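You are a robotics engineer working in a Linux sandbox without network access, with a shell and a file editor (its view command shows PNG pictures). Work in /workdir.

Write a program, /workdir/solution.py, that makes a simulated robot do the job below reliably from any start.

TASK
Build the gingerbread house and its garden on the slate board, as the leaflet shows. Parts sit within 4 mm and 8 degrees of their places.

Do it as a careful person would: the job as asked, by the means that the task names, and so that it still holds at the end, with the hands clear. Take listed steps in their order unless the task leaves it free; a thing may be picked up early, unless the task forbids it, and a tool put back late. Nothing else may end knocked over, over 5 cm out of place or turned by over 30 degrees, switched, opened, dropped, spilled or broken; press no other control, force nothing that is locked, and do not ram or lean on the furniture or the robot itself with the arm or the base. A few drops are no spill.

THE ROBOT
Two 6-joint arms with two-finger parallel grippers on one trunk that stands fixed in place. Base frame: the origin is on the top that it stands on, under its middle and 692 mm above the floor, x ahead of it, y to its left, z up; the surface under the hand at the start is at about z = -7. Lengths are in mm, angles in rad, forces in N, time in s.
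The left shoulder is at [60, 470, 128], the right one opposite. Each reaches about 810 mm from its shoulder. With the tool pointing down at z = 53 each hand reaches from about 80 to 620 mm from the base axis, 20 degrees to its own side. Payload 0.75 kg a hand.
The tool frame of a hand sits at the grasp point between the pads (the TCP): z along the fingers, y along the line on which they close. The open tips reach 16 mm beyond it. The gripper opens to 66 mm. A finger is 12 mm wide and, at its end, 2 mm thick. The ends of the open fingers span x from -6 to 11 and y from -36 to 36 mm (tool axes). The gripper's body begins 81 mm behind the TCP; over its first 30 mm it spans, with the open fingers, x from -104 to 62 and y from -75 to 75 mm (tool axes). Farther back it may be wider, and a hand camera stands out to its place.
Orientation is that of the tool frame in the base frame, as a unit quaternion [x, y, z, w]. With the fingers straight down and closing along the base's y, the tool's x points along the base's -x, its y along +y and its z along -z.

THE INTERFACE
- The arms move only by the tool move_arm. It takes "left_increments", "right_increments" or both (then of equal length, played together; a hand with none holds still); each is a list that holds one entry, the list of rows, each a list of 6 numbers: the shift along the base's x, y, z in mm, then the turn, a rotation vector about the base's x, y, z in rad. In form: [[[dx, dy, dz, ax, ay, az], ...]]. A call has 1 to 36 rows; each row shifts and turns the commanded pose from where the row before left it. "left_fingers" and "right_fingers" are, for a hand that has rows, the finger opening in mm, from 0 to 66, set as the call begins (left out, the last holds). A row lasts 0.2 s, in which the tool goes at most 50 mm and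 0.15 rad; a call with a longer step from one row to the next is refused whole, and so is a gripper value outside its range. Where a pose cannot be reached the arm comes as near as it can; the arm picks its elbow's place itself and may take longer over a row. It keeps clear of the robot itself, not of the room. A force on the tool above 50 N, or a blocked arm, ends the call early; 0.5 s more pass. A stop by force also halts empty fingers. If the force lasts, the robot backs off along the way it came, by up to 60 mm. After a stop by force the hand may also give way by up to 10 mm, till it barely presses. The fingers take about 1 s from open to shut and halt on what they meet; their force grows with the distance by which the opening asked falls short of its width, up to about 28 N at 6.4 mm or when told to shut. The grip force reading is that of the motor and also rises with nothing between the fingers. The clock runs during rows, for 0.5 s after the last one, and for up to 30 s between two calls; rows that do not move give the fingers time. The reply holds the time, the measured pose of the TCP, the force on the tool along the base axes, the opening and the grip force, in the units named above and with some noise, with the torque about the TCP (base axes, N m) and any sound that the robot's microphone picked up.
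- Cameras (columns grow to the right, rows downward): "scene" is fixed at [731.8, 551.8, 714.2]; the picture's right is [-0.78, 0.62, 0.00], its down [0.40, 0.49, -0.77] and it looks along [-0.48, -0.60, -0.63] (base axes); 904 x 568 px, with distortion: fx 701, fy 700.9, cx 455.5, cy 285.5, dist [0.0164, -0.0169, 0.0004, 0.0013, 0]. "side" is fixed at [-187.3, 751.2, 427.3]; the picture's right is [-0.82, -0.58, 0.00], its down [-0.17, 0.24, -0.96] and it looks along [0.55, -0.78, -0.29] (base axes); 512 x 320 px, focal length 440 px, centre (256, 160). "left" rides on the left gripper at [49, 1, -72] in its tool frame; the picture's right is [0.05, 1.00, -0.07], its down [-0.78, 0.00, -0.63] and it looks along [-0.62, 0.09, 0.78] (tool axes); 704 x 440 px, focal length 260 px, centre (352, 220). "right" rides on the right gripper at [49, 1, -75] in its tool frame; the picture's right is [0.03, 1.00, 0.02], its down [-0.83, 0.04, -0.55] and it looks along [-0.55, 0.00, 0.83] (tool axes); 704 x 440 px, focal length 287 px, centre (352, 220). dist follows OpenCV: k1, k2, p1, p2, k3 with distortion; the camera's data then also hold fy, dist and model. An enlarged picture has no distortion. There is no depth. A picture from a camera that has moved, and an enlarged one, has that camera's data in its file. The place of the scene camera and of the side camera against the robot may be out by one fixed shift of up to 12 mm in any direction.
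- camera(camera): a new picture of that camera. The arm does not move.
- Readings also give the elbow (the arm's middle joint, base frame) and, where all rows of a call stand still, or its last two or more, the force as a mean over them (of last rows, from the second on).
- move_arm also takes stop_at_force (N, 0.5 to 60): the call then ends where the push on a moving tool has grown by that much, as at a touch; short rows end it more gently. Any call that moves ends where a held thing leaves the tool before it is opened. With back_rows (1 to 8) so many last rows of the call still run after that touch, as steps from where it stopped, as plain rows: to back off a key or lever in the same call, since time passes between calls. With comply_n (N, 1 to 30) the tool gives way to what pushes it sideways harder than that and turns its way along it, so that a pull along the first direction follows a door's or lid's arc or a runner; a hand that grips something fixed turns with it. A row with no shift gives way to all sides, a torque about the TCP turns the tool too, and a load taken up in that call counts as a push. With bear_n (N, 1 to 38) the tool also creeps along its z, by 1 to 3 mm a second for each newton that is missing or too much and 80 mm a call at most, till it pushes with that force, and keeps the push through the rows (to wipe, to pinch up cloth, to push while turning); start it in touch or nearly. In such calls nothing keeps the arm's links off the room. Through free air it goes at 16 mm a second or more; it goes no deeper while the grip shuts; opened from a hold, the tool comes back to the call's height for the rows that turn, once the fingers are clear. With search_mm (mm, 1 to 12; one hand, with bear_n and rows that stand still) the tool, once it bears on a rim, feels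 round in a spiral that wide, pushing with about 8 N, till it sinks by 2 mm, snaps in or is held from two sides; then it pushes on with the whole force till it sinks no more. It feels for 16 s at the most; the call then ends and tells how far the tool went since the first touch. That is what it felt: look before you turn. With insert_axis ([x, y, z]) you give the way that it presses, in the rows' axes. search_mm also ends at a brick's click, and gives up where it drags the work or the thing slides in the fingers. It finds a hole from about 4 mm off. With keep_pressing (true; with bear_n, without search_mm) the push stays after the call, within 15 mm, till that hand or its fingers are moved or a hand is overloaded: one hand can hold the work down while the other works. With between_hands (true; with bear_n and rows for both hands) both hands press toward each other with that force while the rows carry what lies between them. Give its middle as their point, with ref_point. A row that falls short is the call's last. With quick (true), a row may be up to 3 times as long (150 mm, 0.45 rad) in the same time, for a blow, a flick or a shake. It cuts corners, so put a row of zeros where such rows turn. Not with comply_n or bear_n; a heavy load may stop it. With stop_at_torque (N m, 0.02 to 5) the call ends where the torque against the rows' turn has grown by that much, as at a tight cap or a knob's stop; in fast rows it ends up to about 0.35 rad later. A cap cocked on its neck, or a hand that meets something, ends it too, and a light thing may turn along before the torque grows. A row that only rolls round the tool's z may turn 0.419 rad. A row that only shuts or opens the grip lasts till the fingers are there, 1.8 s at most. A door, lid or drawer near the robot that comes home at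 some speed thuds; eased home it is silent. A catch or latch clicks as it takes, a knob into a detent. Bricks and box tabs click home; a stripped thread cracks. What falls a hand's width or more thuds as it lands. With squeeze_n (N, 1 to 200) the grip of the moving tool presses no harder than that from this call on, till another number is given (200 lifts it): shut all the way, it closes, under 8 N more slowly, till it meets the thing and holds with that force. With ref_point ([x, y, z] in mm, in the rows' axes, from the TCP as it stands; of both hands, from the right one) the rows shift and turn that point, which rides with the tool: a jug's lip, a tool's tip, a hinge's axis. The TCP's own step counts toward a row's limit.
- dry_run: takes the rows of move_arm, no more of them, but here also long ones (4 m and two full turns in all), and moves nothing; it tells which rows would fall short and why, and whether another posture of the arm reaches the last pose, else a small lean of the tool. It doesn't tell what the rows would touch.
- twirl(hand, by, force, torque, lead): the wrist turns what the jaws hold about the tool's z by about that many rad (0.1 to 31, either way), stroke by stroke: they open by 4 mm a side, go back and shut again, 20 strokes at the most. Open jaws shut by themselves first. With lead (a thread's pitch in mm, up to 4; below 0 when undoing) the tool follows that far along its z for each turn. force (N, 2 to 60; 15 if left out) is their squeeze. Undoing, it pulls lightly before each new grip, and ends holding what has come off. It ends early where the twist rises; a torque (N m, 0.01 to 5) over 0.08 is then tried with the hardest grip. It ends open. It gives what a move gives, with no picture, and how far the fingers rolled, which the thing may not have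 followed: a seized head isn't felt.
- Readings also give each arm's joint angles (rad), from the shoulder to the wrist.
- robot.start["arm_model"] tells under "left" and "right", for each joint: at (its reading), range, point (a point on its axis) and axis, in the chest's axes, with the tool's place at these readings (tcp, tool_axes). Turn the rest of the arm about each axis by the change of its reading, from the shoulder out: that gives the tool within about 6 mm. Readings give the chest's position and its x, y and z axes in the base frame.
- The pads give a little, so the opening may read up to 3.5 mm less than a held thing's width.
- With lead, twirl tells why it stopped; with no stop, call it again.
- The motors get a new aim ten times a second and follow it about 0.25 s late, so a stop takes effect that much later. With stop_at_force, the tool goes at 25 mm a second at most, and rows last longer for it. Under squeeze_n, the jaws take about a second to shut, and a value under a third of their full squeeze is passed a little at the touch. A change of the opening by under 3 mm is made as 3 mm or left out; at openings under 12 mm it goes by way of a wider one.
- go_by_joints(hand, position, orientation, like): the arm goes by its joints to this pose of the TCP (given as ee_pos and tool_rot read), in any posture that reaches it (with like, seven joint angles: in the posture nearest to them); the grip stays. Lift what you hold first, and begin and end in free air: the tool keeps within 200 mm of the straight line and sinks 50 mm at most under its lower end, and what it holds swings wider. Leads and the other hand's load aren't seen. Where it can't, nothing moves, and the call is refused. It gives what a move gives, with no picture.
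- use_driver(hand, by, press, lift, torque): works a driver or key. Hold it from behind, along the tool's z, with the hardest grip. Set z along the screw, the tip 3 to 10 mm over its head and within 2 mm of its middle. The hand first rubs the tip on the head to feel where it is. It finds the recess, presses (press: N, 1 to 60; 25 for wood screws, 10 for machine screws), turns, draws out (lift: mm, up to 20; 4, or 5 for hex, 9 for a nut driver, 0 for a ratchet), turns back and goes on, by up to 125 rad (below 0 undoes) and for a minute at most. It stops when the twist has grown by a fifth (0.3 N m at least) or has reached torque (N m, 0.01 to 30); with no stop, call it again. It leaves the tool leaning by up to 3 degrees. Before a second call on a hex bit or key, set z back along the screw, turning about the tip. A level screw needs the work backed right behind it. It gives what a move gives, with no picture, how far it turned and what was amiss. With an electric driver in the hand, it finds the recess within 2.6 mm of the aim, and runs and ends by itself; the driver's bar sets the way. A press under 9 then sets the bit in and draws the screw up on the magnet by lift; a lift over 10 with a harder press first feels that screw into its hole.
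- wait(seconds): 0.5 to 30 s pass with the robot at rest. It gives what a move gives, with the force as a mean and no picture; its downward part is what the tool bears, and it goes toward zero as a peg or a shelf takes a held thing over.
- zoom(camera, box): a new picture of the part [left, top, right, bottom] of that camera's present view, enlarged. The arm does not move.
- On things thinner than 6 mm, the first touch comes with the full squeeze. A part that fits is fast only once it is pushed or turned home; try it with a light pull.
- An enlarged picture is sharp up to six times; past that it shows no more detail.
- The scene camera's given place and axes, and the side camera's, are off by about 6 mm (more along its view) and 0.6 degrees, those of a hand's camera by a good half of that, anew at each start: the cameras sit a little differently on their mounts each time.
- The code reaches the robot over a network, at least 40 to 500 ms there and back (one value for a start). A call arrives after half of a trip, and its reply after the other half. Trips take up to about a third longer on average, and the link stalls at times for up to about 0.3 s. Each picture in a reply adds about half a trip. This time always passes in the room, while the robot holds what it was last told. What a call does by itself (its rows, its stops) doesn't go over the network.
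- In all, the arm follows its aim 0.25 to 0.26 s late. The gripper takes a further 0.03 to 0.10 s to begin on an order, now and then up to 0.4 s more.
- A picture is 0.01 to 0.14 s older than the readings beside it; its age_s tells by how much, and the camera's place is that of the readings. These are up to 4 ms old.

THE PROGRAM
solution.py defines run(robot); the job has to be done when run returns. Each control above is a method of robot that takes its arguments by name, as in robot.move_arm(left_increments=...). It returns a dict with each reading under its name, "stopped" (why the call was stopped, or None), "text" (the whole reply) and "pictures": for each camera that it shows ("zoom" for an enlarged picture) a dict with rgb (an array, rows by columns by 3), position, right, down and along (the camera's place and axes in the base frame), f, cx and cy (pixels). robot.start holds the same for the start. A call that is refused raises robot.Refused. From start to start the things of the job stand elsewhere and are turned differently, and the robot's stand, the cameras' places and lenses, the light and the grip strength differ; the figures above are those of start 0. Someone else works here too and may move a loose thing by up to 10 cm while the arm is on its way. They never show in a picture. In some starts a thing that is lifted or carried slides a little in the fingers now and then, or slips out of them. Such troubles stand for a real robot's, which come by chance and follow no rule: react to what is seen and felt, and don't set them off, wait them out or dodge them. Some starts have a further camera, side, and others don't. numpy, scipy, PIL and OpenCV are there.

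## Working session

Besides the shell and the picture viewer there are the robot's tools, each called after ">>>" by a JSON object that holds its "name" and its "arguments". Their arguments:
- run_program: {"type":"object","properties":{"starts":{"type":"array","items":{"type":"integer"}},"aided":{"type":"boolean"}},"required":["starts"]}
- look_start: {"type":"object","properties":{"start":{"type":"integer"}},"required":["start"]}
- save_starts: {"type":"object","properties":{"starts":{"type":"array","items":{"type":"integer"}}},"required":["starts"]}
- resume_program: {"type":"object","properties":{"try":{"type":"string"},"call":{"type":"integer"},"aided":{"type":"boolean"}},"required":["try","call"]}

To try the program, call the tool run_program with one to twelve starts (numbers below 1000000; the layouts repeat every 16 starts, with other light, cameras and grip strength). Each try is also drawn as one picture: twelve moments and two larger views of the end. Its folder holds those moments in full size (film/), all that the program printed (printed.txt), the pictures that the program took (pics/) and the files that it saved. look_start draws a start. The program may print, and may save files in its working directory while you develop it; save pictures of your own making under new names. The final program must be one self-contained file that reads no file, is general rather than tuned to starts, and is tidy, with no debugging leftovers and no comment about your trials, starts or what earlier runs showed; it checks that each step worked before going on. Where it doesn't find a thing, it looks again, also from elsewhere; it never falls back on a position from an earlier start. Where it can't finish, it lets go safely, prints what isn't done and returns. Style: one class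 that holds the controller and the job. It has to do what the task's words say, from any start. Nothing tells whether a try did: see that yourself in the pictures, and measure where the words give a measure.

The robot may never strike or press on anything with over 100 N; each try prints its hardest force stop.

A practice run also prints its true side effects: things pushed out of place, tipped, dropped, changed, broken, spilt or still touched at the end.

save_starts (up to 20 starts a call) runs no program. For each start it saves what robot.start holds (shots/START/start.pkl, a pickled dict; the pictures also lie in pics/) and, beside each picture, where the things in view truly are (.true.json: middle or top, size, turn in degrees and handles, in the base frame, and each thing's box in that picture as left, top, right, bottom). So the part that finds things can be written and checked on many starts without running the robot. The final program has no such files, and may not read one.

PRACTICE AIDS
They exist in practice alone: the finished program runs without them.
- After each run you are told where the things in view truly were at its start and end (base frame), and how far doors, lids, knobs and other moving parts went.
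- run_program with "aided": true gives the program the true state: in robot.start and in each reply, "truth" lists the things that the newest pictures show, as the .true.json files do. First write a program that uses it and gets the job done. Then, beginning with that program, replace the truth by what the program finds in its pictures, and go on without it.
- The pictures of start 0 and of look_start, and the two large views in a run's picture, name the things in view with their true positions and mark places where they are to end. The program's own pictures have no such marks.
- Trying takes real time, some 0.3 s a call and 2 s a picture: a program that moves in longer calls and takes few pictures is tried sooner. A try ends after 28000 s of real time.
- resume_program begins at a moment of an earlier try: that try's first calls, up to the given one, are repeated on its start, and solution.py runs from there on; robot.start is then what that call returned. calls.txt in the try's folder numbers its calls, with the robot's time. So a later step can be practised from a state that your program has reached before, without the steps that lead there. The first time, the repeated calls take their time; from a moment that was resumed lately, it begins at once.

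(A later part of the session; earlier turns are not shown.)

```bash
cd /workdir && cat src/80_plan.py src/90_job.py
```

```text
    # ---------------------------------------------------------------------------------------- planning

    def face_grips(self, shape):
        """The tool's pose in a part's frame, the cost, the width held and the opening, for grips on its faces."""
        width = 2 * shape.high[1]
        for (x, z), lean in itertools.product(np.multiply(shape.holds, self.scale), np.radians(range(-90, 91, 10))):
            pose = shift((x, 0, z)) @ turn(1, np.pi + lean) @ shift(-PAD)
            outline = carry(inverse(pose), shape.edges[:, 0] * self.scale) - PAD
            depth = -outline[np.abs(outline[:, 0]) < 9, 2].min()
            if depth < STANDOFF - 16 and outline[:, 2].min() > -62:
                yield pose, abs(x) / 70 + 0.5 * lean ** 2 + np.exp(-depth / 12), width, width + OPENING - THICK

    def edge_grips(self, shape):
        """The same for grips of the fingertips on its edges."""
        ways = itertools.product(shape.pinches, np.radians(range(-60, 61, 20)), (0, np.pi), (0, 4))
        for (x, z, slant, width), lean, roll, depth in ways:
            pose = self.sized(shift((x, 0, z))) @ turn(0, -np.pi / 2) @ turn(2, np.radians(slant) + roll)
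            pose, opening = pose @ turn(1, lean) @ shift(depth * Z - TIP), min(width * self.scale + 7, WIDE)
            fingers = finger_balls(opening)
            if (shape_distance(shape, carry(pose, fingers[:, :3]) / self.scale) > fingers[:, 3]).all():
                lever = length(shape.middle - (x, 0, z))
                yield pose, 3 + lever / 70 + 0.5 * lean ** 2 - depth / 8, width * self.scale, opening

    def grips(self, shape):
        """The table of the ways to hold a part. The second half are the first ones turned about its upright axis."""
        if not hasattr(shape, "grips"):
            rows = [(*row, False) for row in self.face_grips(shape)] + [(*row, True) for row in self.edge_grips(shape)]
            rows += [(turn(2, np.pi) @ pose, *rest) for pose, *rest in rows]
            poses, costs, widths, openings, edgewise = map(np.array, zip(*rows))
            fingers = np.array([np.r_[finger_balls(opening), finger_balls(width)[:18]]
                                for opening, width in zip(openings, widths)])
            hands = np.array([np.r_[LINK_BALLS[FIRST_HAND:, 1:], balls] for balls in fingers])
            shape.grips = Record(poses=poses, costs=costs, widths=widths, openings=openings, edgewise=edgewise,
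                                 fingers=fingers, balls=hands[..., :3], radii=hands[0, :, 3])
            shape.grips.apart = self.hands_apart(shape.grips, carry(poses, shape.grips.balls))
        return shape.grips

    def hands_apart(self, grips, givers):
        """How far hands, given by their balls' centres in a part's frame, are from one that takes the part over
        with each of its grips. It is taken over by its faces only."""
        apart, takers = np.zeros((len(givers), len(grips.poses))), carry(grips.poses, grips.balls)
        for grip in np.flatnonzero(~grips.edgewise):
            gaps = (cdist(givers.reshape(-1, 3), takers[grip]) - grips.radii).min(1)
            apart[:, grip] = (gaps.reshape(len(givers), -1) - grips.radii).min(1)
        return apart

    def strain(self, arm, tools, hand, spared=(), least=1.0, allowed=True):
        """The cost of going through tool poses, given by stage and by candidate: infinite where one is out of
        reach or leaves less than the least clearance, and raised where it comes near to that."""
        q = self.joints_for(arm, tools)
        room, costs = joint_room(q).min(0), np.full(tools.shape[1], np.inf)
        fit = allowed & (room > 0) & (np.ptp(q, axis=0).max(-1) < 1.5)
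        if fit.any():
            hand = hand[fit] if hand.ndim == 3 else hand
            free = np.min([self.clearance(arm, stage[fit], hand, spared, alone=True) for stage in q], 0)
            costs[fit] = np.where(free > least, 2 * np.exp((least - free) / (3 + least)), np.inf)
        return costs + 1.5 * np.exp(-np.abs(room) / 0.1) + np.exp((0.36 - q[..., 2].min(0)) / 0.2)

    def hold_on(self, part):
        """The pose, in a held part's frame, of the tool that holds it; and the grip that comes nearest to that."""
        held = inverse(self.pose(part)) @ self.tool(part.arm)
        return held, length(step_between(self.grips(part.shape).poses, held) * (1, 1, 1, 60, 60, 60)).argmin()

    def pick_costs(self, arm, part):
        """For each slant and each grip, the cost of taking the part so. A part in a hand has only the grip that
        it is in; only one that lies loose is taken by its edges, or scooped up at a slant where an edge juts out."""
        grips = self.grips(part.shape)
        costs = np.full((len(SLANTS), len(grips.poses)), np.inf)
        if part.arm is arm:
            costs[0, self.hold_on(part)[1]] = 0
        for row, slant in enumerate(() if part.arm else SLANTS[:1] if part.on or part is self.candy else SLANTS):
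            tools, top = self.pose(part) @ grips.poses @ slanted(slant), self.lift_height(part, slant)
            stages = [tools @ shift(-back * Z) for back in (0, 18, STANDOFF)]
            stages = np.array(stages + [shift(up * Z) @ tools for up in (top / 2, top)])
            allowed = ~grips.edgewise & (tools[:, 2, 2] < -0.3) if slant else ~grips.edgewise | (not part.on)
            costs[row] = self.strain(arm, stages, grips.fingers, [part], allowed=allowed)
            if slant:
                fingers = finger_balls(OPENING + SCOOP_OPENING * abs(slant))
                costs[row] += self.strain(arm, stages[:3], fingers, allowed=np.isfinite(costs[row])) + 3 + abs(slant)
        return costs

    def lift_height(self, part, slant):
        return max(part.place.gates if part.place else (), default=12) * self.scale + 24 + SCOOP_LIFT * abs(slant)

    def least_room(self, place):
        """The clearance that the fingers need at a place: more where two parts interlock, with some play."""
        return 3.0 if len(place.gates) > 1 else 1.0

    def site(self, place):
        return self.pose(place.on) @ self.sized(place.pose) if place.on else place.pose

    def retreat(self, tool, back, place):
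        """The tool's pose, or poses, drawn back so far from a part that was let go at this place. A roof panel
        rests on the lower finger, which therefore leaves up the slope so as not to drag it aside."""
        if place and place.kind == "roof panel":
            uphill = np.cross(self.site(place)[:3, 0], tool[..., :3, 1])
            return shift(back * uphill * np.sign(uphill[..., 2:])) @ tool
        return tool @ shift(-back * Z)

    def place_costs(self, arm, place, part):
        """For each grip, the cost of setting the part down with it, and where against the place it is let go."""
        grips = self.grips(part.shape)
        poses = grips.poses.copy()
        if part.arm:
            held, grip = self.hold_on(part)
            poses[[grip, grip - len(poses) // 2]] = held, turn(2, np.pi) @ held
        costs, ends = np.full(len(poses), np.inf), np.tile(np.eye(4), (len(poses), 1, 1))
        fingers = np.concatenate([finger_balls(grips.widths[0] + more) for more in (5, 0)])
        for rank, end in enumerate(RELEASES.get(place.kind, [np.eye(4)])):
            tools = self.site(place) @ end @ poses
            top = max(place.gates, default=0) * self.scale + 28 - end[2, 3]
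            stages = [self.retreat(tools, back, place) for back in (0, 18, STANDOFF)]
            stages += [shift(up * Z) @ tools for up in (top / 2, top)]
            cost = self.strain(arm, np.array(stages), fingers, [part], self.least_room(place), ~grips.edgewise)
            cost += 0.25 * rank
            ends[cost < costs], costs = end, np.minimum(cost, costs)
        return costs, ends

    def plan(self, place, part):
        """The cheapest way of the part to its place, as a cost, a chain of (arm, grip, slant) with a handover
        between each two, and the pose against the place at which the part is let go."""
        grips = self.grips(part.shape)
        count, apart = len(grips.poses), grips.apart.copy()
        if part.arm:
            held, grip = self.hold_on(part)
            apart[grip] = self.hands_apart(grips, carry(held, grips.balls[[grip]]))
        busy = np.array([[np.inf if arm.held and arm.held is not part else 0] for arm in self.arms])
        costs, ends = map(np.array, zip(*(self.place_costs(arm, place, part) for arm in self.arms)))
        turned = np.roll(costs, count // 2, 1)
        ends = np.where((turned < costs)[..., None, None], np.roll(ends, count // 2, 1) @ turn(2, np.pi), ends)
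        handover = np.where(apart > 5, 2.2 + 2 * np.exp((5 - apart) / 4), np.inf)
        ahead = [np.minimum(costs, turned) + grips.costs + busy]  # by the count of handovers still to come
        for _ in range(2):
            ahead.append((handover + ahead[-1][::-1, None]).min(-1) + 0.6 * grips.costs + busy)
        picks = np.array([self.pick_costs(arm, part) for arm in self.arms])
        total = np.array(ahead) + picks.min(1)
        left, side, grip = np.unravel_index(total.argmin(), total.shape)
        chain = [(self.arms[side], grip, SLANTS[picks[side, :, grip].argmin()])]
        for later in ahead[:left][::-1]:
            side = 1 - side
            grip = (handover[grip] + later[side]).argmin()
            chain.append((self.arms[side], grip, 0))
        return Record(cost=total.min(), place=place, part=part, chain=chain, end=ends[side, grip])

    def meeting(self, giver, grip):
        """The giver's joint readings at which the other hand can take its part with this grip."""
        part, taker = giver.held, self.other(giver)
        held, _ = self.hold_on(part)
        down, across = unit(held[:3, 2] + grip[:3, 2]), unit(grip[:3, 2] - held[:3, 2]) * giver.side
        middle = shift((held[:3, 3] + grip[:3, 3]) / 2)
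        middle[:3, :3] = np.c_[np.cross(down, across), across, -down]
        spots = self.random.uniform((190, -120, 170, -0.5, -1.2, -0.7), (460, 120, 330, 0.5, 0.4, 0.7), (400, 6))
        poses = twist(spots) @ inverse(middle)
        costs = self.strain(giver, np.array([poses @ held, poses @ held @ shift(-STANDOFF * Z)]),
                            self.hand_balls(OPENING, part, inverse(held)), least=12)
        costs += self.strain(taker, np.array([poses @ grip, poses @ grip @ shift(-STANDOFF * Z)]),
                             finger_balls(OPENING), least=12)
        if not np.isfinite(costs.min()):
            raise RuntimeError("no room to hand the %s over" % part.kind)
        return self.joints_for(giver, poses[(costs + 0.4 * np.abs(spots[:, 4])).argmin()] @ held)

    def viewpoint(self, arm, points, facing, groups, taken=()):
        """The few joint readings from which the arm's camera best sees each group of things about these points.
        It should look along the direction facing, or against it, and not as in the pictures already taken."""
        camera, middle = self.cameras[arm.name], points.mean(0)
        nearest = 140 + 0.7 * length(points - middle).max()
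        heading, dip, roll, distance = self.random.uniform((-np.pi, 0.2, -np.pi, nearest),
                                                           (np.pi, 1.4, np.pi, 520), (4000, 4)).T
        rays = shift(middle) @ turn(2, heading) @ turn(1, np.pi / 2 + dip) @ shift(-np.outer(distance, Z))
        q = self.joints_for(arm, rays @ turn(2, roll) @ turn(0, -0.25) @ inverse(camera.mount))
        worth = (2 * np.minimum(np.abs(rays[:, :3, 2] @ facing), 0.7) - distance / 250
                 - length((q - arm.q) * JOINT_REACH) / 900)
        for picture in taken:
            worth -= np.exp(-length(unit(middle - picture.pose[:3, 3]) - rays[:, :3, 2]) / 0.4)
        best = np.flatnonzero(joint_room(q) > 0.05)
        best = best[np.argsort(-worth[best])[:250]]
        best = best[self.clearance(arm, q[best], finger_balls(WIDE)) > 22][:36:3]
        if not len(best):
            raise RuntimeError("no view for the %s hand" % arm.name)
        other = self.other(arm)
        for i in best:
            view = Record(pose=self.lens_pose(camera, q[i]), f=camera.f * 2, centre=camera.centre * 2,
                          size=camera.size * 2, stands=[(arm, q[i], WIDE), (other, other.q, other.gap)])
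            for group in groups:
                shown = [track.points for track in self.outlines(view, group)] + [np.zeros((0, 3))]
                worth[i] += np.log(8 + (cdist(np.concatenate(shown), points).min(1) < 40).sum())
        return q[best[np.argsort(-worth[best])[:4]]]

    # ----------------------------------------------------------------------------------------- the job

    def grasp(self, arm, part, grip, slant):
        """Takes hold of the part, where it is or from the other hand."""
        grips = self.grips(part.shape)

        def tool_at(back):
            return self.pose(part) @ grips.poses[grip] @ slanted(slant) @ shift(-back * Z)

        if not self.examine(arm, self.outline_points(part), self.pose(part)[:3, 1], [[part]]):
            if not part.arm:
                self.lose(part)
            raise RuntimeError("the %s is not where it was" % part.kind)
        self.set_fingers(arm, grips.openings[grip] + SCOOP_OPENING * abs(slant))
        giver, holder, lift = part.arm, part.on, shift(self.lift_height(part, slant) * Z)
        self.approach(arm, [tool_at(STANDOFF), tool_at(0), lift @ tool_at(0)], meeting=bool(giver))
        self.look([arm.name], self.outline_points(part), part)
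        company = [holder] + self.riders(holder) if holder else []
        if part.missed or not (self.seen(part) or self.seen(*company)) or self.miss(arm, tool_at(STANDOFF)) > 25:
            raise RuntimeError("the %s has been moved" % part.kind)
        self.steer(arm, tool_at(STANDOFF - 10))
        self.settle(arm, tool_at(STANDOFF - 12), (4, 2, 6))
        if part is self.candy or grips.edgewise[grip]:
            self.steer(arm, tool_at(12))
            self.settle(arm, tool_at(8), (2, 1.2, 1.5))
            if not self.lower(arm, tool_at, 6, -4.5 * grips.edgewise[grip]):
                self.steer(arm, self.tool(arm) @ shift(-Z), True)
        else:
            self.steer(arm, tool_at(8))
            self.settle(arm, tool_at(0), (2, 0.8, 1.5))
            if self.miss(arm, tool_at(0)) > 5:
                raise RuntimeError("the fingers did not get round the %s" % part.kind)
        self.set_fingers(arm, 0)
        if not -4 < arm.gap - grips.widths[grip] < 2 + 1.5 * SCOOP_OPENING * abs(slant):
            self.withdraw(arm, part)
            raise RuntimeError("the fingers missed the %s" % part.kind)
        lifted = lift @ self.tool(arm)
        self.note_held(arm, part, grip, SLIPPED if slant else IN_HAND)
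        if giver:
            self.withdraw(giver, part)
        else:
            self.steer(arm, shift(6 * Z) @ self.tool(arm), True)
            self.steer(arm, lifted)
        if holder:
            self.loosen(holder.index, 3 * NUDGED)
        if arm.gap < EMPTY:
< truncated lines 236-244 >
...ut(part, pose, FALLEN if grips.edgewise[grip] else play, arm=arm, pivot=(inverse(pose) @ pads)[:3, 3])

    def note_placed(self, part, place):
        self.put(part, self.site(place), place.play, on=place.on)
        part.place, part.astray = place, False

    def miss(self, arm, tool):
        return length(step_between(self.tool(arm), tool)[:3])

    def withdraw(self, arm, part):
        self.set_fingers(arm, min(arm.gap + 8.5, WIDE))
        start = self.tool(arm)
        for back in (8, STANDOFF):
            self.steer(arm, self.retreat(start, back, part.place))

    def set_down(self, arm, place, end):
        """Guides the held part into its place by sight, lets go of it there and looks how it sits."""
        part, watcher = arm.held, self.other(arm)
        groups = [[part], [place.on] + self.riders(place.on)] if place.on else [[part]]
        gates = [gate * self.scale - end[2, 3] for gate in place.gates] or [4]

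        def tool_at(level):
            return shift(level * Z) @ self.site(place) @ end @ inverse(self.pose(part)) @ self.tool(arm)

        def height():
            return self.middle(part)[2] - carry(self.site(place) @ end, part.shape.middle * self.scale)[2]

        def scene():
            points = self.outline_points(part)
            return np.r_[points, carry(self.site(place) @ inverse(self.pose(part)), points)]

        def expect_at(level, leeway):
            if self.miss(arm, tool_at(level)) > leeway or joint_room(self.joints_for(arm, tool_at(0))) < -0.05:
                raise RuntimeError("the %s is not over its place" % part.kind)

        def check():
            self.loosen(part.index, IN_HAND[0] / 3)
            self.look(self.cameras, scene())
            if not all(self.seen(*group) for group in groups):
                raise RuntimeError("the %s or its place has moved" % part.kind)
            expect_at(height(), 15)

        def passes(gate):
            if not self.lower(arm, tool_at, gate + 1, max(gate - 6, 1)):
                return False
            if gate > gates[-1]:
                check()
            return height() < gate - 1.5

        stages = [tool_at(level) for level in (gates[0] + 26, gates[0] / 2, 0)]
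        arm.claim = self.approach(arm, stages + [self.retreat(stages[-1], STANDOFF, place)])
        if watcher.held:
            check()
        elif not self.examine(watcher, scene(), self.site(place)[:3, 1], groups, self.cameras):
            self.surveyed = self.seen(*groups[-1])
            raise RuntimeError("the %s and its place were not both seen" % part.kind)
        arm.claim = arm.claim[:0]
        expect_at(gates[0] + 26, 25)
        room = self.clearance(arm, self.joints_for(arm, tool_at(0)[None]), finger_balls(arm.gap), alone=True)
        if room < self.least_room(place) - 1:
            raise RuntimeError("the %s sits so in the fingers that they have no room at its place" % part.kind)
        self.steer(arm, tool_at(gates[0] + 17))
        self.steer(arm, tool_at(gates[0] + 10))
        for gate, floor in zip(gates, [gate + 8 for gate in gates[1:]] + [3]):
            for attempt in range(4):
                self.steer(arm, tool_at(gate + 4), gate < gates[0])
                check()
                if (attempt or gate == gates[0]) and among(place, self.places) and self.doubtful():
                    raise RuntimeError("a part that was in its place has shifted")
                self.settle(arm, tool_at(gate + 3), (1.5, 1, 2.5), gate < gates[0])
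                expect_at(height(), 6)
                if passes(gate) or not place.gates:
                    break
                for thing in groups[-1]:
                    self.loosen(thing.index, thing.play[0] / 2 * self.seen(thing))
            else:
                raise RuntimeError("the %s did not go in" % part.kind)
            if gate - 8 > floor and not self.lower(arm, tool_at, gate - 6, floor, 2.5):
                raise RuntimeError("the %s stuck" % part.kind)
        for _ in range(3):
            self.lower(arm, tool_at, height(), 0)
            check()
            if height() < 1.5:
                break
        if height() > 3.5:
            raise RuntimeError("the %s did not go all the way down" % part.kind)
        self.note_placed(part, place)
        self.withdraw(arm, part)
        self.loosen(groups[-1][0].index, NUDGED)
        self.look(self.cameras, scene(), part)
        if self.in_place(part) and (part.shown < 40 or part.matched < 0.6):
            self.confirm(part)

    def carry_out(self, plan):
        """Takes a part from hand to hand and to its place. A grip that gives trouble is less liked from then on."""
        part, grips = plan.part, self.grips(plan.part.shape)
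        try:
            for arm, grip, slant in plan.chain:
                if part.arm is self.other(arm):
                    self.travel(part.arm, self.meeting(part.arm, grips.poses[grip]))
                if part.arm is not arm:
                    self.grasp(arm, part, grip, slant)
            self.set_down(arm, plan.place, plan.end)
        except RuntimeError:
            grips.costs[grip] += 0.4
            raise

    def open_places(self):
        filled = [part.place for part in self.parts if self.in_place(part)]
        return [place for place in self.places if not among(place, filled)]

    def due_places(self):
        """The open places of the leaflet's first step that isn't done."""
        waiting = self.open_places()
        return [place for place in waiting if place.step == waiting[0].step]

    def bare_spots(self, part):
        """Poses of the part on the bare table, the nearest first."""
        spots = twist(self.random.uniform((120, -480, 0, 0, 0, -np.pi), (480, 480, 0, 0, 0, np.pi), (300, 6)))
        spots = [spot for spot in shift(self.table * Z) @ spots
                 if self.room_at(carry(spot, part.shape.rim[:, :3])).min() > 45 and self.gap_around(part, spot) > 35]
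        return sorted(spots, key=lambda spot: length(spot[:3, 3] - self.middle(part)))

    def places_aside(self, part):
        """Where the part can be put out of the way: its slot in the rack, or for the candy the bare table."""
        if part is not self.candy:
            return [part.slot]
        return [Record(kind="table", on=None, pose=spot, gates=(), play=LYING) for spot in self.bare_spots(part)[:4]]

    def candy_hinders(self, place):
        """Whether the candy stick lies at another part's place, or takes up a hand when that place is due."""
        if place.kind == self.candy.kind or not self.knows(self.candy):
            return False
        points = carry(inverse(self.site(place)), self.outline_points(self.candy))
        return bool(self.candy.arm) or shape_distance(self.shapes[place.kind], points).min() < 20

    def wanted_moves(self):
        """Lists of (place, part) to choose the next move from, the most urgent list first."""
        due = self.due_places()
        if any(self.candy_hinders(place) for place in due):
            yield [(place, self.candy) for place in self.places_aside(self.candy)]
        free = [part for part in self.parts if self.knows(part) and not self.in_place(part)]
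        moves = [(place, part) for place in due for part in free if place.kind == part.kind]
        yield [(place, part) for place, part in moves if part.place is place]
        moves = [(place, part) for place, part in moves if not among(place, [other.place for other in free])]
        yield [(place, part) for place, part in moves if not part.on]
        yield [(place, part) for part in free if part.arm for place in self.places_aside(part)]
        yield moves

    def next_plan(self):
        for moves in self.wanted_moves():
            for self.room in self.rooms:
                plan = min((self.plan(*move) for move in moves), key=lambda plan: plan.cost, default=None)
                if plan and np.isfinite(plan.cost):
                    return plan
        return None

    def way_out(self, part):
        """The shift along what a flat part lies on, after which it can best be taken and doesn't tip; or None."""
        start, ring, best = self.pose(part), carry(turn(2, np.arange(12) * np.pi / 6), X), (np.inf, None)
        for way in np.concatenate([ring * reach for reach in (25, 40, 55, 75, 100)]):
            self.put(part, shift(way) @ start, FALLEN, pivot=part.pivot)
            drop = min(self.distances(base, self.middle(part) + 18 * ring).max() for base in self.racks + [self.board])
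            if drop < THICK and self.gap_around(part, shift(way + 3 * Z) @ start) > 0:
                cost = min(self.pick_costs(arm, part).min() for arm in self.arms) + length(way) / 200
                best = min(best, (cost, way), key=lambda entry: entry[0])
        self.put(part, start, FALLEN, pivot=part.pivot)
        return best[1]

    def draw_out(self, part):
        """Sets the shut fingertips on a part that lies too flat to be taken, and draws it on till an edge juts out."""
        way = self.way_out(part)
        if way is None:
            return
        heading, lean, roll = self.random.uniform((-np.pi, 0, -np.pi), (np.pi, 0.5, np.pi), (200, 3)).T
        tools = shift(self.middle(part)) @ turn(2, heading) @ turn(1, np.pi - lean) @ turn(2, roll) @ shift(-TIP)
        stages = shift([6 * Z, STANDOFF * Z, way + 6 * Z, way + STANDOFF * Z])[:, None] @ tools
        costs = np.array([self.strain(arm, stages, finger_balls(0)) + lean for arm in self.arms])
        side, choice = np.unravel_index(costs.argmin(), costs.shape)
        arm, tool = self.arms[side], tools[choice]
        if np.isfinite(costs.min()):
            self.approach(arm, stages[[1, 0, 2], choice])
            self.set_fingers(arm, 0)
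            self.steer(arm, shift(10 * Z) @ tool)
            self.lower(arm, lambda level: shift(level * Z) @ tool, 10, 0)
            self.lose(part)
            for share in np.linspace(0, 1, int(length(way) / 10) + 2)[1:]:
                self.steer(arm, shift(share * way) @ tool, True)
            self.steer(arm, shift(STANDOFF * Z) @ self.tool(arm), True)

    def get_unstuck(self):
        """With no move in sight: puts down what is held or draws out what lies flat, and calls for a new survey."""
        kinds, holding = [place.kind for place in self.due_places()], [arm for arm in self.arms if arm.held]
        loose = [part for part in self.parts[:-1] if self.knows(part) and part.kind in kinds and not part.on]
        self.room, self.surveyed = self.rooms[1], False
        if holding:
            self.let_go(holding[0])
        elif loose:
            self.draw_out(loose[0])
        raise RuntimeError("no %s could be got at" % kinds[0])

    def back_off(self):
        """Takes both hands clear of whatever they are at, and notes a part that has left the fingers."""
        for arm in self.arms:
            arm.claim = arm.claim[:0]
            if arm.held:
                self.set_fingers(arm, 0)
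                if arm.gap < EMPTY:
                    self.lose(arm.held)
                else:
                    self.note_held(arm, arm.held, self.hold_on(arm.held)[1], SLIPPED)
            if not arm.held and arm.gap < OPENING - 5:
                self.set_fingers(arm, OPENING)
        for arm in sorted(self.arms, key=lambda arm: bool(arm.held)) if self.rooms else ():
            start = self.tool(arm)
            for way in (6, 20, 45, 70, 95, 120):
                goal = shift(way * Z) @ start if arm.held else start @ shift(-way * Z)
                q = self.joints_for(arm, goal)
                here, there = self.clearance(arm, np.array([arm.q, q]))
                if here > 12 or there < min(here, 0) - 4 or joint_room(q) < -0.05:
                    break
                self.steer(arm, goal, way < 10)

    def advance(self):
        """Looks again at whatever is in doubt, and then makes the next move."""
        if not self.surveyed or (self.knows(self.candy) and self.candy.missed and not self.candy.on):
            self.survey()
        for part in self.doubtful():
            self.confirm(part)
        if self.open_places():
            plan, self.reviewed = self.next_plan(), False
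            if plan:
                self.carry_out(plan)
            else:
                self.get_unstuck()
        elif not self.reviewed:
            self.review()

    def attempt(self, action, *arguments):
        """Runs the action, and tells whether it went without trouble."""
        try:
            action(*arguments)
        except (RuntimeError, ValueError, self.robot.Refused) as trouble:
            print("Trouble: %s" % trouble)
            return False
        return True

    def build(self):
        """Works through the leaflet. After a trouble it backs off, after several in a row it also takes the hands
        away, and it goes on from what it then finds."""
        streak, patience = 0, PATIENCE
        for _ in range(60):
            ready = not streak or self.attempt(self.back_off)
            if ready and streak > 1:
                self.park()
            streak = 0 if ready and self.attempt(self.advance) else streak + 1
            if streak:
                patience -= 1 if self.surveyed else 3
            if patience <= 0 or (self.reviewed and not self.open_places() and not self.doubtful()):
                break
        if streak:
            self.attempt(self.back_off)

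    def put_aside(self, arm):
        """Sets the held part down out of the way, by sight."""
        plan = min((self.plan(place, arm.held) for place in self.places_aside(arm.held)), key=lambda plan: plan.cost)
        if np.isfinite(plan.cost):
            self.carry_out(plan)

    def let_go(self, arm):
        """Sets the held part down on the bare table, by touch."""
        part = arm.held
        tools = np.array(self.bare_spots(part)) @ inverse(self.pose(part)) @ self.tool(arm)
        tool = tools[self.strain(arm, np.array([tools, shift(40 * Z) @ tools]), finger_balls(OPENING)).argmin()]
        self.approach(arm, [shift(40 * Z) @ tool, tool])
        self.lower(arm, lambda level: shift(level * Z) @ tool, 40, 0)
        self.lose(part)
        self.withdraw(arm, part)

    def park(self):
        for arm in self.arms if self.rooms else ():
            home = self.joints_for(arm, shift((260, 330 * arm.side, 310)) @ turn(1, np.pi))
            self.attempt(self.travel, arm, home, *self.high_postures(arm, 6))

    def finish(self):
        """Puts down whatever is still held, takes the hands clear of the work and tells what isn't done."""
        for action, arm in itertools.product((self.put_aside, self.let_go), self.arms):
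            if arm.held and not self.attempt(action, arm):
                self.attempt(self.back_off)
        self.park()
        missing = [place.kind for place in self.open_places()]
        print("Not done: " + ", ".join(missing) if missing else "All parts are in their places.")


def run(robot):
    builder = Builder(robot)
    builder.build()
    builder.finish()
```

```bash
cd /workdir && cat src/70_move.py src/85_look.py
```

```text
    # ------------------------------------------------------------------------------------------ moving

    def aim(self, arm, q, effort):
        """The command that holds these joint readings with this effort, but for the arm's own lead."""
        return self.as_read(arm, q + np.clip(effort, -joint_slack(q), joint_slack(q)) - SAG * joint_loads(q))

    def rows_for(self, arm, way):
        """The rows that lead through these joint readings, with each joint's friction taken up."""
        rows, sense = [], np.zeros(6)
        for before, q in zip([arm.q, *way], way):
            sense = np.clip(sense + (q - before) / 0.002, -1, 1)
            aim = self.aim(arm, q, sense * joint_slack(q))
            aim = shift(aim[:3, 3]) @ twist(arm.lead) @ shift(-aim[:3, 3]) @ aim
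            row = step_between(arm.command, aim)
            count = int(max(length(row[:3]) / 49, length(row[3:]) / 0.149)) + 1
            rows += [row / count] * count
            arm.command = aim
            arm.lead_doubt += length((q - before) * JOINT_REACH) / 250
        return np.array(rows)

    def play(self, moves, touching=False, **options):
        """Runs the rows of one arm or of both together. Unless it may be touching something, an arm learns
        how far its command has to lead it. Raises RuntimeError if an arm was stopped."""
        count = max(len(rows) for _, rows in moves)
        padded = {arm.name + "_increments": np.pad(rows, ((0, count - len(rows)), (0, 0))) for arm, rows in moves}
        for first in range(0, count, 36):
            batch = {key: [rows[first:first + 36].tolist()] for key, rows in padded.items()}
            reply = self.robot.move_arm(**batch, **options)
            halted = reply["stopped"] or "out of reach" in reply["text"]
            if halted:
                break
        for arm in self.arms:
            self.read(arm, reply)
        for arm, _ in moves:
            self.forget(arm.index[24:], JOINT_NOISE)
            if halted:
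                arm.command, arm.lead_doubt = self.as_read(arm, arm.q), 100.0
            if halted or not (touching or self.pressure(arm) > TOUCH):
                arm.lead_doubt /= arm.lead_doubt + 1
                arm.lead += arm.lead_doubt * (step_between(self.aim(arm, arm.q, arm.effort), arm.command) - arm.lead)
        if halted:
            raise RuntimeError("an arm was stopped: %s" % (reply["stopped"] or "out of reach"))
        if not touching and any(self.pressure(arm) > 2.5 * TOUCH for arm, _ in moves):
            raise RuntimeError("an arm came down on something")

    def lever(self, arm):
        return length(link_frames(arm.q)[5, :2, 3])

    def pressure(self, arm):
        """How hard the hand presses down, from the shoulder's torque beyond its friction."""
        return (arm.effort - joint_slack(arm.q))[1] * STIFFNESS[1] * 1000 / self.lever(arm)

    def set_fingers(self, arm, opening):
        """Opens the fingers so far, or at 0 shuts them gently, and waits till they are at rest."""
        for _ in range(4):
            gap = arm.gap
            if abs(gap - opening) > 2:
                self.play([(arm, np.zeros((1, 6)))], True, squeeze_n=200 if gap > 13 < opening else SQUEEZE,
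                          **{arm.name + "_fingers": opening})
            if abs(arm.gap - gap) < 1:
                break

    def paced(self, arm, nodes, pace=42.0):
        """Joint readings along straight lines through the nodes, a row apart, with a soft start and end."""
        fine = np.concatenate([np.linspace(a, b, 40) for a, b in zip([arm.q, *nodes], nodes)])
        poses = self.as_read(arm, fine)
        steps = step_between(poses[:-1], poses[1:])
        gone = np.r_[0, np.cumsum(np.maximum(length(steps[:, :3]) / pace, length(steps[:, 3:]) / 0.145) + 1e-9)]
        ramp = np.arange(1, int(gone[-1]) + 4) / 3
        marks = np.cumsum(np.minimum(np.minimum(ramp, ramp[::-1]), 1))
        return np.stack([np.interp(marks / marks[-1] * gone[-1], gone, joint) for joint in fine.T], -1)

    def steer(self, arm, tool, touching=False):
        """Moves the tool straight towards this true pose; gives what is left of the way."""
        start = self.tool(arm)
        step = step_between(start, tool)
        count = int(max(length(step[:3]) / 7, length(step[3:]) / 0.08)) + 1
        way = self.joints_for(arm, blend(start, tool, np.arange(count + 1) / count))
        self.play([(arm, self.rows_for(arm, way[1:] + arm.q - way[0]))], touching)
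        return step_between(self.tool(arm), tool)

    def settle(self, arm, tool, tolerance, touching=False):
        """Steers the tool until it is within the tolerances along its own x, y and z, or bears on something."""
        for _ in range(4):
            left = step_between(self.tool(arm), tool)
            there = (np.abs(left[:3] @ tool[:3, :3]) < tolerance).all() and length(left[3:]) < 0.015
            if there or self.pressure(arm) > TOUCH:
                break
            self.steer(arm, tool, touching)

    def lower(self, arm, tool_at, start, end, boldness=1.0):
        """Lowers the tool from level to level, by strides that are harmless for the arm's stiffness at this
        reach. Tells whether it got to the end without being held up."""
        stride = boldness * np.clip(self.lever(arm) ** 2 / 50e3, 1.8, 3.6)
        for level in np.linspace(start, end, int(max(start - end, 0) / stride) + 2)[1:]:
            if all(self.pressure_after(arm, tool_at(level)) > 6.4 for _ in range(2)):
                return False
        return True

    def pressure_after(self, arm, tool):
        """Steers the tool; gives how hard it then presses, with each mm that it stays too high counted as 2 N."""
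        return -2 * self.steer(arm, tool, True)[2] + self.pressure(arm)

    # --------------------------------------------------------------------------------------- clearances

    def hand_balls(self, gap, part=None, seat=None):
        """Balls that fill the fingers, and outline the part that they hold at this seat."""
        balls = finger_balls(gap)
        if part is None:
            return balls
        rim = carry(seat, part.shape.rim[:, :3] * self.scale)
        load = np.concatenate([rim, np.broadcast_to(part.shape.rim[:, 3:], rim.shape[:-1] + (1,))], -1)
        return np.concatenate([np.broadcast_to(balls, rim.shape[:-2] + balls.shape), load], -2)

    def body(self, arm, q, hand=None):
        """The centres and radii of balls that fill the arm at these joint readings; its hand is as it is
        now unless other balls are given for it."""
        if hand is None:
            hand = self.hand_balls(arm.gap, arm.held, arm.held and inverse(self.tool(arm)) @ self.pose(arm.held))
        links = self.links(arm, q)
        radii = np.r_[LINK_BALLS[:, 4], hand.reshape(-1, *hand.shape[-2:])[0, :, 3]]
        return np.concatenate([ball_centres(links), carry(links[:, 5], hand[..., :3])], 1), radii

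    def room_at(self, points):
        """How far the points are from what the map holds."""
        cells = (points - np.r_[MAP_LOW, self.table + ROOM_CELL / 2]) / ROOM_CELL
        mapped = ndimage.map_coordinates(self.room, np.moveaxis(cells, -1, 0), order=1, mode="nearest")
        return np.minimum(mapped, MAP_HIGH[1] + 60 - np.abs(points[..., 1]))

    def clearance(self, arm, q, hand=None, spared=(), alone=False):
        """How far the arm keeps from everything but the spared things, at each of these joint readings.
        Unless it is alone, that includes the other arm and the postures which that arm has claimed.
        The robot guards its mast by the readings, so the arm has to be clear of that as read, too."""
        centres, radii = self.body(arm, q, hand)
        free = np.minimum(centres[..., 2] - self.table, self.room_at(centres))
        guarded = mast_distance(ball_centres(arm.shoulder @ link_frames(q))) - 8
        free[:, :len(LINK_BALLS)] = np.minimum(free[:, :len(LINK_BALLS)], guarded)
        own = length(centres[:, FIRST_HAND:, None] - centres[:, None, :FIRST_FOREARM]) - radii[:FIRST_FOREARM]
        free[:, FIRST_HAND:] = np.minimum(free[:, FIRST_HAND:], own.min(-1))
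        reach = np.broadcast_to(radii + 40, free.shape)
        for thing in self.things:
            if thing.arm is None and not among(thing, spared):
                near = length(centres - self.middle(thing)) < length(thing.shape.high - thing.shape.middle) + reach
                local = carry(inverse(self.model(thing)), centres[near])
                free[near] = np.minimum(free[near], shape_distance(thing.shape, local, reach[near]) * self.scale)
        if not alone:
            other = self.other(arm)
            stands, widths = self.body(other, np.r_[[other.q], other.claim])
            for stand in stands:
                free = np.minimum(free, (cdist(centres.reshape(-1, 3), stand) - widths).min(1).reshape(free.shape))
        return np.minimum((free - radii)[:, FIRST_MOVING:].min(1), 45)

    def crowded(self, arm, q):
        """Whether the other arm leaves this one too little room at these joint readings."""
        return self.clearance(arm, q[None])[0] < min(self.clearance(arm, q[None], alone=True)[0] - 1, BERTH)

    def high_postures(self, arm, count):
        """Random joint readings with the hand well above the table."""
        places = self.random.uniform((150, -120, 190), (480, 520, 360), (count, 3)) * (1, arm.side, 1)
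        outward = np.arctan2(places[:, 1] - arm.shoulder[1, 3], places[:, 0] - arm.shoulder[0, 3])
        lean, roll = self.random.uniform((0, -2.6), (1.0, 2.6), (count, 2)).T
        q = self.joints_for(arm, shift(places) @ turn(2, outward) @ turn(1, np.pi - lean) @ turn(2, roll))
        return q[joint_room(q) > 0.05]

    def route(self, arm, goal, alone=False, care=0.75):
        """The corners of a clear path to these joint readings, or None."""
        ends = np.array([arm.q, goal])
        tools = self.links(arm, ends)[:, 5]
        near = [shift(up * Z) @ tools @ shift(-back * Z) for up in (0, 30, 70, 120, 180) for back in (0, 40, 90)][1:]
        raised = [ends - (0, angle, 0, 0, 0, 0) for angle in (0.2, 0.4)]
        near = np.concatenate([self.joints_for(arm, np.concatenate(near))] + raised)
        far = self.high_postures(arm, 40)
        far[::2, 5] = ends[:, 5].mean()
        nodes = np.r_[ends, near[joint_room(near) > 0], far[joint_room(far) > 0]]
        free = self.clearance(arm, nodes, alone=alone)
        kept = (free > min(free[:2].min() + 2, BERTH) * care / 0.75) | (np.arange(len(nodes)) < 2)
        nodes, free = nodes[kept], free[kept]
        spans = cdist(nodes * JOINT_REACH, nodes * JOINT_REACH)
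        costs, checked = spans + 25, set()
        for _ in range(150):
            before = dijkstra(costs, indices=0, return_predecessors=True)[1]
            if before[1] < 0:
                break
            path = [1]
            while path[0]:
                path.insert(0, before[path[0]])
            for a, b in set(zip(path, path[1:])) - checked:
                shares = np.linspace(0, 1, int(spans[a, b] / 12) + 3)
                way = nodes[a] + np.outer(shares, nodes[b] - nodes[a])
                needed = np.minimum(free[a] + 0.06 * spans[a, b] * shares, free[b] + 0.06 * spans[a, b] * shares[::-1])
                needed = np.minimum(np.minimum(care * needed, needed) - 1, BERTH)
                if joint_room(way).min() < min(0, joint_room(ends).min()) or (
                        self.clearance(arm, way, alone=alone) < needed)[1:-1].any():
                    costs[a, b] = costs[b, a] = np.inf
                    break
                checked.add((a, b))
            else:
                return nodes[path[1:]]
        return self.route(arm, goal, alone, care / 2) if care > 0.5 else None

    def travel(self, arm, *goals, meeting=False):
        """Takes the arm to the first of these joint readings that it can get to. Unless they are to meet,
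        the other arm makes way if it has to."""
        for goal in goals:
            if meeting or not self.crowded(arm, goal):
                nodes = self.route(arm, goal)
                if nodes is not None:
                    break
        else:
            nodes = None if meeting else self.route(arm, goals[0], alone=True)
            if nodes is None:
                raise RuntimeError("no clear way for the %s arm" % arm.name)
            self.make_way(self.other(arm), self.paced(arm, nodes)[::-2])
        self.play([(arm, self.rows_for(arm, self.paced(arm, nodes)))])

    def approach(self, arm, tools, meeting=False):
        """Takes the tool to the first of these poses, with the other arm clear of all of them."""
        postures = self.joints_for(arm, np.array(tools))
        other, arm.claim = self.other(arm), postures
        crowded = self.crowded(other, other.q)
        arm.claim = postures[:0]
        if crowded and not meeting:
            self.make_way(other, postures)
        self.travel(arm, postures[0], meeting=meeting)
        return postures

    def make_way(self, arm, postures):
        """Moves the arm clear of these postures of the other one."""
        other = self.other(arm)
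        claim, other.claim = other.claim, np.r_[other.claim, postures]
        spots = np.r_[[arm.q], self.high_postures(arm, 200)]
        costs = length((spots - arm.q) * JOINT_REACH) - 30 * self.clearance(arm, spots)
        other.claim = claim[:0]
        nodes = next((nodes for nodes in (self.route(arm, spot) for spot in spots[np.argsort(costs)[:4]])
                      if nodes is not None), None)
        other.claim = claim
        if nodes is None:
            raise RuntimeError("the %s arm can't make way" % arm.name)
        if length(nodes[-1] - arm.q):
            self.play([(arm, self.rows_for(arm, self.paced(arm, nodes)))])

    # ----------------------------------------------------------------------------------------- looking

    def overview(self):
        """Takes both hands along their stations over the table and gives the pictures."""
        pictures = []
        for x, y, z, heading, lean, roll in STATIONS:
            goals = []
            for arm in self.arms:
                angles = self.random.normal(np.radians((heading * arm.side, 180 + lean, roll * arm.side)), 0.04)
                tool = shift((x, y * arm.side, z)) @ turn(2, angles[0]) @ turn(1, angles[1]) @ turn(0, angles[2])
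                goals.append((arm, solve_joints(inverse(arm.shoulder) @ tool)))
            if self.rooms and (not pictures or any(arm.held for arm in self.arms)):
                for arm, goal in goals:
                    if self.clearance(arm, goal[None], alone=True) > BERTH:
                        self.travel(arm, goal)
                    if not arm.held:
                        self.set_fingers(arm, WIDE)
            else:
                self.play([(arm, self.rows_for(arm, self.paced(arm, [goal]))) for arm, goal in goals])
            pictures += [self.snap(arm.name) for arm in self.arms]
        return pictures

    def survey(self):
        """Finds the board, the racks, all parts and whatever stands in the way."""
        pictures, whole = self.overview(), self.snap("scene")
        if not (self.find_again(self.board, pictures) or self.find_board(pictures + [whole])):
            raise RuntimeError("the board was not found")
        for rack in self.racks:
            if not (self.find_again(rack, pictures) or self.find_rack(rack, pictures + [whole])):
                raise RuntimeError("the %s was not found" % rack.kind)
        self.fuse_each(pictures, [self.board] + self.racks)
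        unread = [rack for rack in self.racks if not rack.studied]
        for rack in unread:
            self.read_rack(rack, rack.stock, self.best_views(pictures, rack, 4))
        for camera in self.cameras.values():
            if not camera.sound:
                self.find_camera(camera)
        if whole.camera.sound:
            self.locate([whole])
            pictures.append(whole)
        for part in self.parts[:-1]:
            if not (part.on or part.arm):
                self.seek(part, pictures)
        if not (self.candy.arm or self.in_place(self.candy) or self.find_candy(pictures)):
            self.remove(self.candy)
        self.find_leaflet(pictures)
        self.find_rest(pictures)
        self.map_room(pictures)
        for rack in unread:
            self.study_rack(rack)
        self.surveyed = True

    def outline_points(self, thing):
        return carry(self.model(thing), thing.shape.edges[::max(1, len(thing.shape.edges) // 60), 0])

    def study_rack(self, rack):
        """Takes close views of a rack until it is sure which part stands in which slot."""
        arm, pictures, things = self.arms[int(self.middle(rack)[1] < 0)], [], [rack] + rack.stock
        while len(pictures) < 4:
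            points = np.concatenate([self.outline_points(thing) for thing in things])
            self.travel(arm, *self.viewpoint(arm, points, self.pose(rack)[:3, 1] * 1.4, [rack.stock], pictures))
            pictures.append(self.snap(arm.name, points))
            self.fuse(pictures[-1:], [rack, self.board])
            if len(pictures) > 1 and self.read_rack(rack, rack.stock, pictures) > 60:
                break
        self.fuse_each(pictures, things)
        for part in rack.stock:
            part.slot = Record(kind="slot", on=rack, pose=shift(part.seat[:3, 3] * (0, 1, 1)),
                               gates=(RACK_TOP - RACK_FLOOR,), play=IN_SLOT)
        rack.studied = True

    def seen(self, *things):
        """Whether the last look recognised these things, taken together."""
        shown = sum(thing.shown for thing in things)
        return shown >= 12 and self.matches(things) > 0.42 * shown

    def matches(self, things):
        return sum(thing.shown * thing.matched for thing in things)

    def look(self, names, points, subject=None):
        """Fits the things about these points to new pictures."""
        pictures = [self.snap(name, points) for name in names if self.cameras[name].sound]
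        pictures = [picture for picture in pictures if picture]
        self.fit(pictures, [thing for thing in self.things
                            if thing.shape.stuff.any() and self.distances(thing, points).min() < 60], [subject])
        return pictures

    def fit(self, pictures, things, subjects):
        """Fits the things to the pictures. A subject, a held part or a thing on the table is searched for if it
        matches poorly; any other thing that does so is noted as missed."""
        for thing in self.things:
            thing.shown = 0
        prior = self.state, self.covariance
        self.fuse(pictures, things)
        for thing in sorted(things, key=lambda thing: bool(thing.on)):
            if among(thing, subjects) or not thing.on:
                prior = self.follow_up(thing, things, pictures, prior)
        for thing in things:
            if thing.shown > 80:
                thing.missed = thing.matched < 0.3

    def follow_up(self, thing, things, pictures, prior):
        """Searches for a thing that seems to have been displaced, in those pictures that don't show it edge on,
        and keeps the find if the things then fit clearly better. Gives the prior for any further fit."""
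        group, frame, seat = [thing] + self.riders(thing), self.pose(thing) @ shift(thing.pivot), thing.seat
        shown, matches = sum(other.shown for other in group), self.matches(things)
        if shown - self.matches(group) < max(18, 0.3 * shown):
            return prior
        views = [picture for picture in pictures if thing.shape.stuff[0] != GINGER
                 or abs(unit(self.middle(thing) - picture.pose[:3, 3]) @ frame[:3, 1]) > 0.25]
        motion, score = self.search(group, views, frame, thing.play[1])
        if score < max(self.search(group, views, frame, np.zeros(6), 10)[1] + 0.12, 0.3):
            return prior
        before = self.state, self.covariance, [(other.shown, other.matched) for other in things]
        thing.seat = seat @ twist(self.state[thing.index]) @ inverse(frame) @ motion @ frame
        self.state, self.covariance = moved = prior[0].copy(), prior[1].copy()
        self.state[thing.index] = 0
        self.loosen(thing.index, thing.play[1] / 10)
        self.fuse(pictures, things)
        shown = sum(other.shown for other in group)
        if self.matches(things) - matches > max(18, 0.18 * shown) and self.matches(group) > 0.6 * shown:
            return moved
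        thing.seat, self.state, self.covariance = seat, *before[:2]
        for other, result in zip(things, before[2]):
            other.shown, other.matched = result
        return prior

    def view(self, arm, points, facing, groups, pictures):
        """Takes the arm to a viewpoint that is unlike those of the pictures."""
        self.travel(arm, *self.viewpoint(arm, points, facing, groups, pictures))
        self.set_fingers(arm, WIDE)

    def examine(self, arm, points, facing, groups, helpers=(), pictures=None):
        """Looks from up to three new places, until each group of things has been recognised."""
        pictures = [] if pictures is None else pictures
        for _ in range(3):
            self.view(arm, points, facing, groups, pictures)
            pictures += self.look(helpers or [arm.name], points, groups[0][0])
            if all(self.seen(*group) for group in groups):
                return True
        return False

    def free_arm(self, pose):
        """The empty hand that is nearest to this pose."""
        return min((arm for arm in self.arms if not arm.held), key=lambda arm: self.miss(arm, pose))

    def misfit(self, part, pose):
        """How far the part is from this pose, either way round, in units of what is allowed."""
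        middle = shift(part.shape.middle * self.scale)
        steps = step_between(pose @ turn(2, np.array([0, np.pi])) @ middle, self.pose(part) @ middle)
        if part is self.candy:
            steps[:, 3:] = np.cross(pose[:3, 0], self.pose(part)[:3, 0])
        return max(length(steps[0, :3]) / 4, length(steps[:, 3:]).min() / np.radians(8))

    def in_place(self, part):
        return among(part.place, self.places) and not part.astray

    def doubtful(self):
        """The parts that count as placed, but no longer seem to sit well."""
        return [part for part in self.parts if self.in_place(part) and not self.covered(part)
                and (part.missed or self.misfit(part, self.site(part.place)) > TOLERATED)]

    def covered(self, part):
        """Whether a part of a later step sits on this one."""
        later = [other for other in self.parts if self.in_place(other) and other.place.step > part.place.step]
        return any(self.distances(part, carry(self.model(other), other.shape.edges[:, 0])).min() < 3 for other in later)

    def inspect(self, part, place):
        """Looks afresh from two sides whether the part is at this place, and how it sits there."""
        site, pictures = self.site(place), []
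        self.note_placed(part, place)
        self.loosen(part.index, 2 * IN_PLACE[0])
        arm, points = self.free_arm(site), self.outline_points(part)
        found = sum(self.examine(arm, points, site[:3, 1], [[part]], self.cameras, pictures) for _ in range(2))
        part.astray, part.missed = self.misfit(part, site) > TOLERATED, False
        return found > 0

    def confirm(self, part):
        if not self.inspect(part, part.place):
            self.lose(part)
            raise RuntimeError("the %s has left its place" % part.kind)

    def seek(self, part, overview):
        """Looks for a lost biscuit: in a slot or a place where it was lost, fallen there, or fallen elsewhere."""
        self.remove(part)
        last = carry(part.trace, part.shape.middle)
        for place in [part.slot] + [place for place in self.due_places() if place.kind == part.kind]:
            if length(self.site(place)[:2, 3] - last[:2]) < 40 and self.inspect(part, place) and part.matched > 0.6:
                return
            self.remove(part)
        for x, y, _ in (last, self.stray_spot(overview, last)):
            arm, pictures = self.free_arm(shift((x, y, 0))), []
            points = corners((-70, -70, 0), (70, 70, 60)) + (x, y, self.table)
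            for names in 3 * [[arm.name]] + [self.cameras]:
                self.view(arm, points, Z, [], pictures)
                pictures += self.look(names, points)
            if self.find_fallen(part, pictures, x, y):
                return
            self.remove(part)

    def review(self):
        """Looks over the whole board with each hand."""
        parts, pictures = self.riders(self.board), []
        for part in parts:
            self.loosen(part.index, IN_PLACE[0])
        for arm, facing in zip(self.arms, self.pose(self.board)[:3, :2].T):
            self.examine(arm, np.array([self.middle(part) for part in parts]), facing, [[self.board] + parts],
                         self.cameras, pictures)
        self.reviewed = True
```

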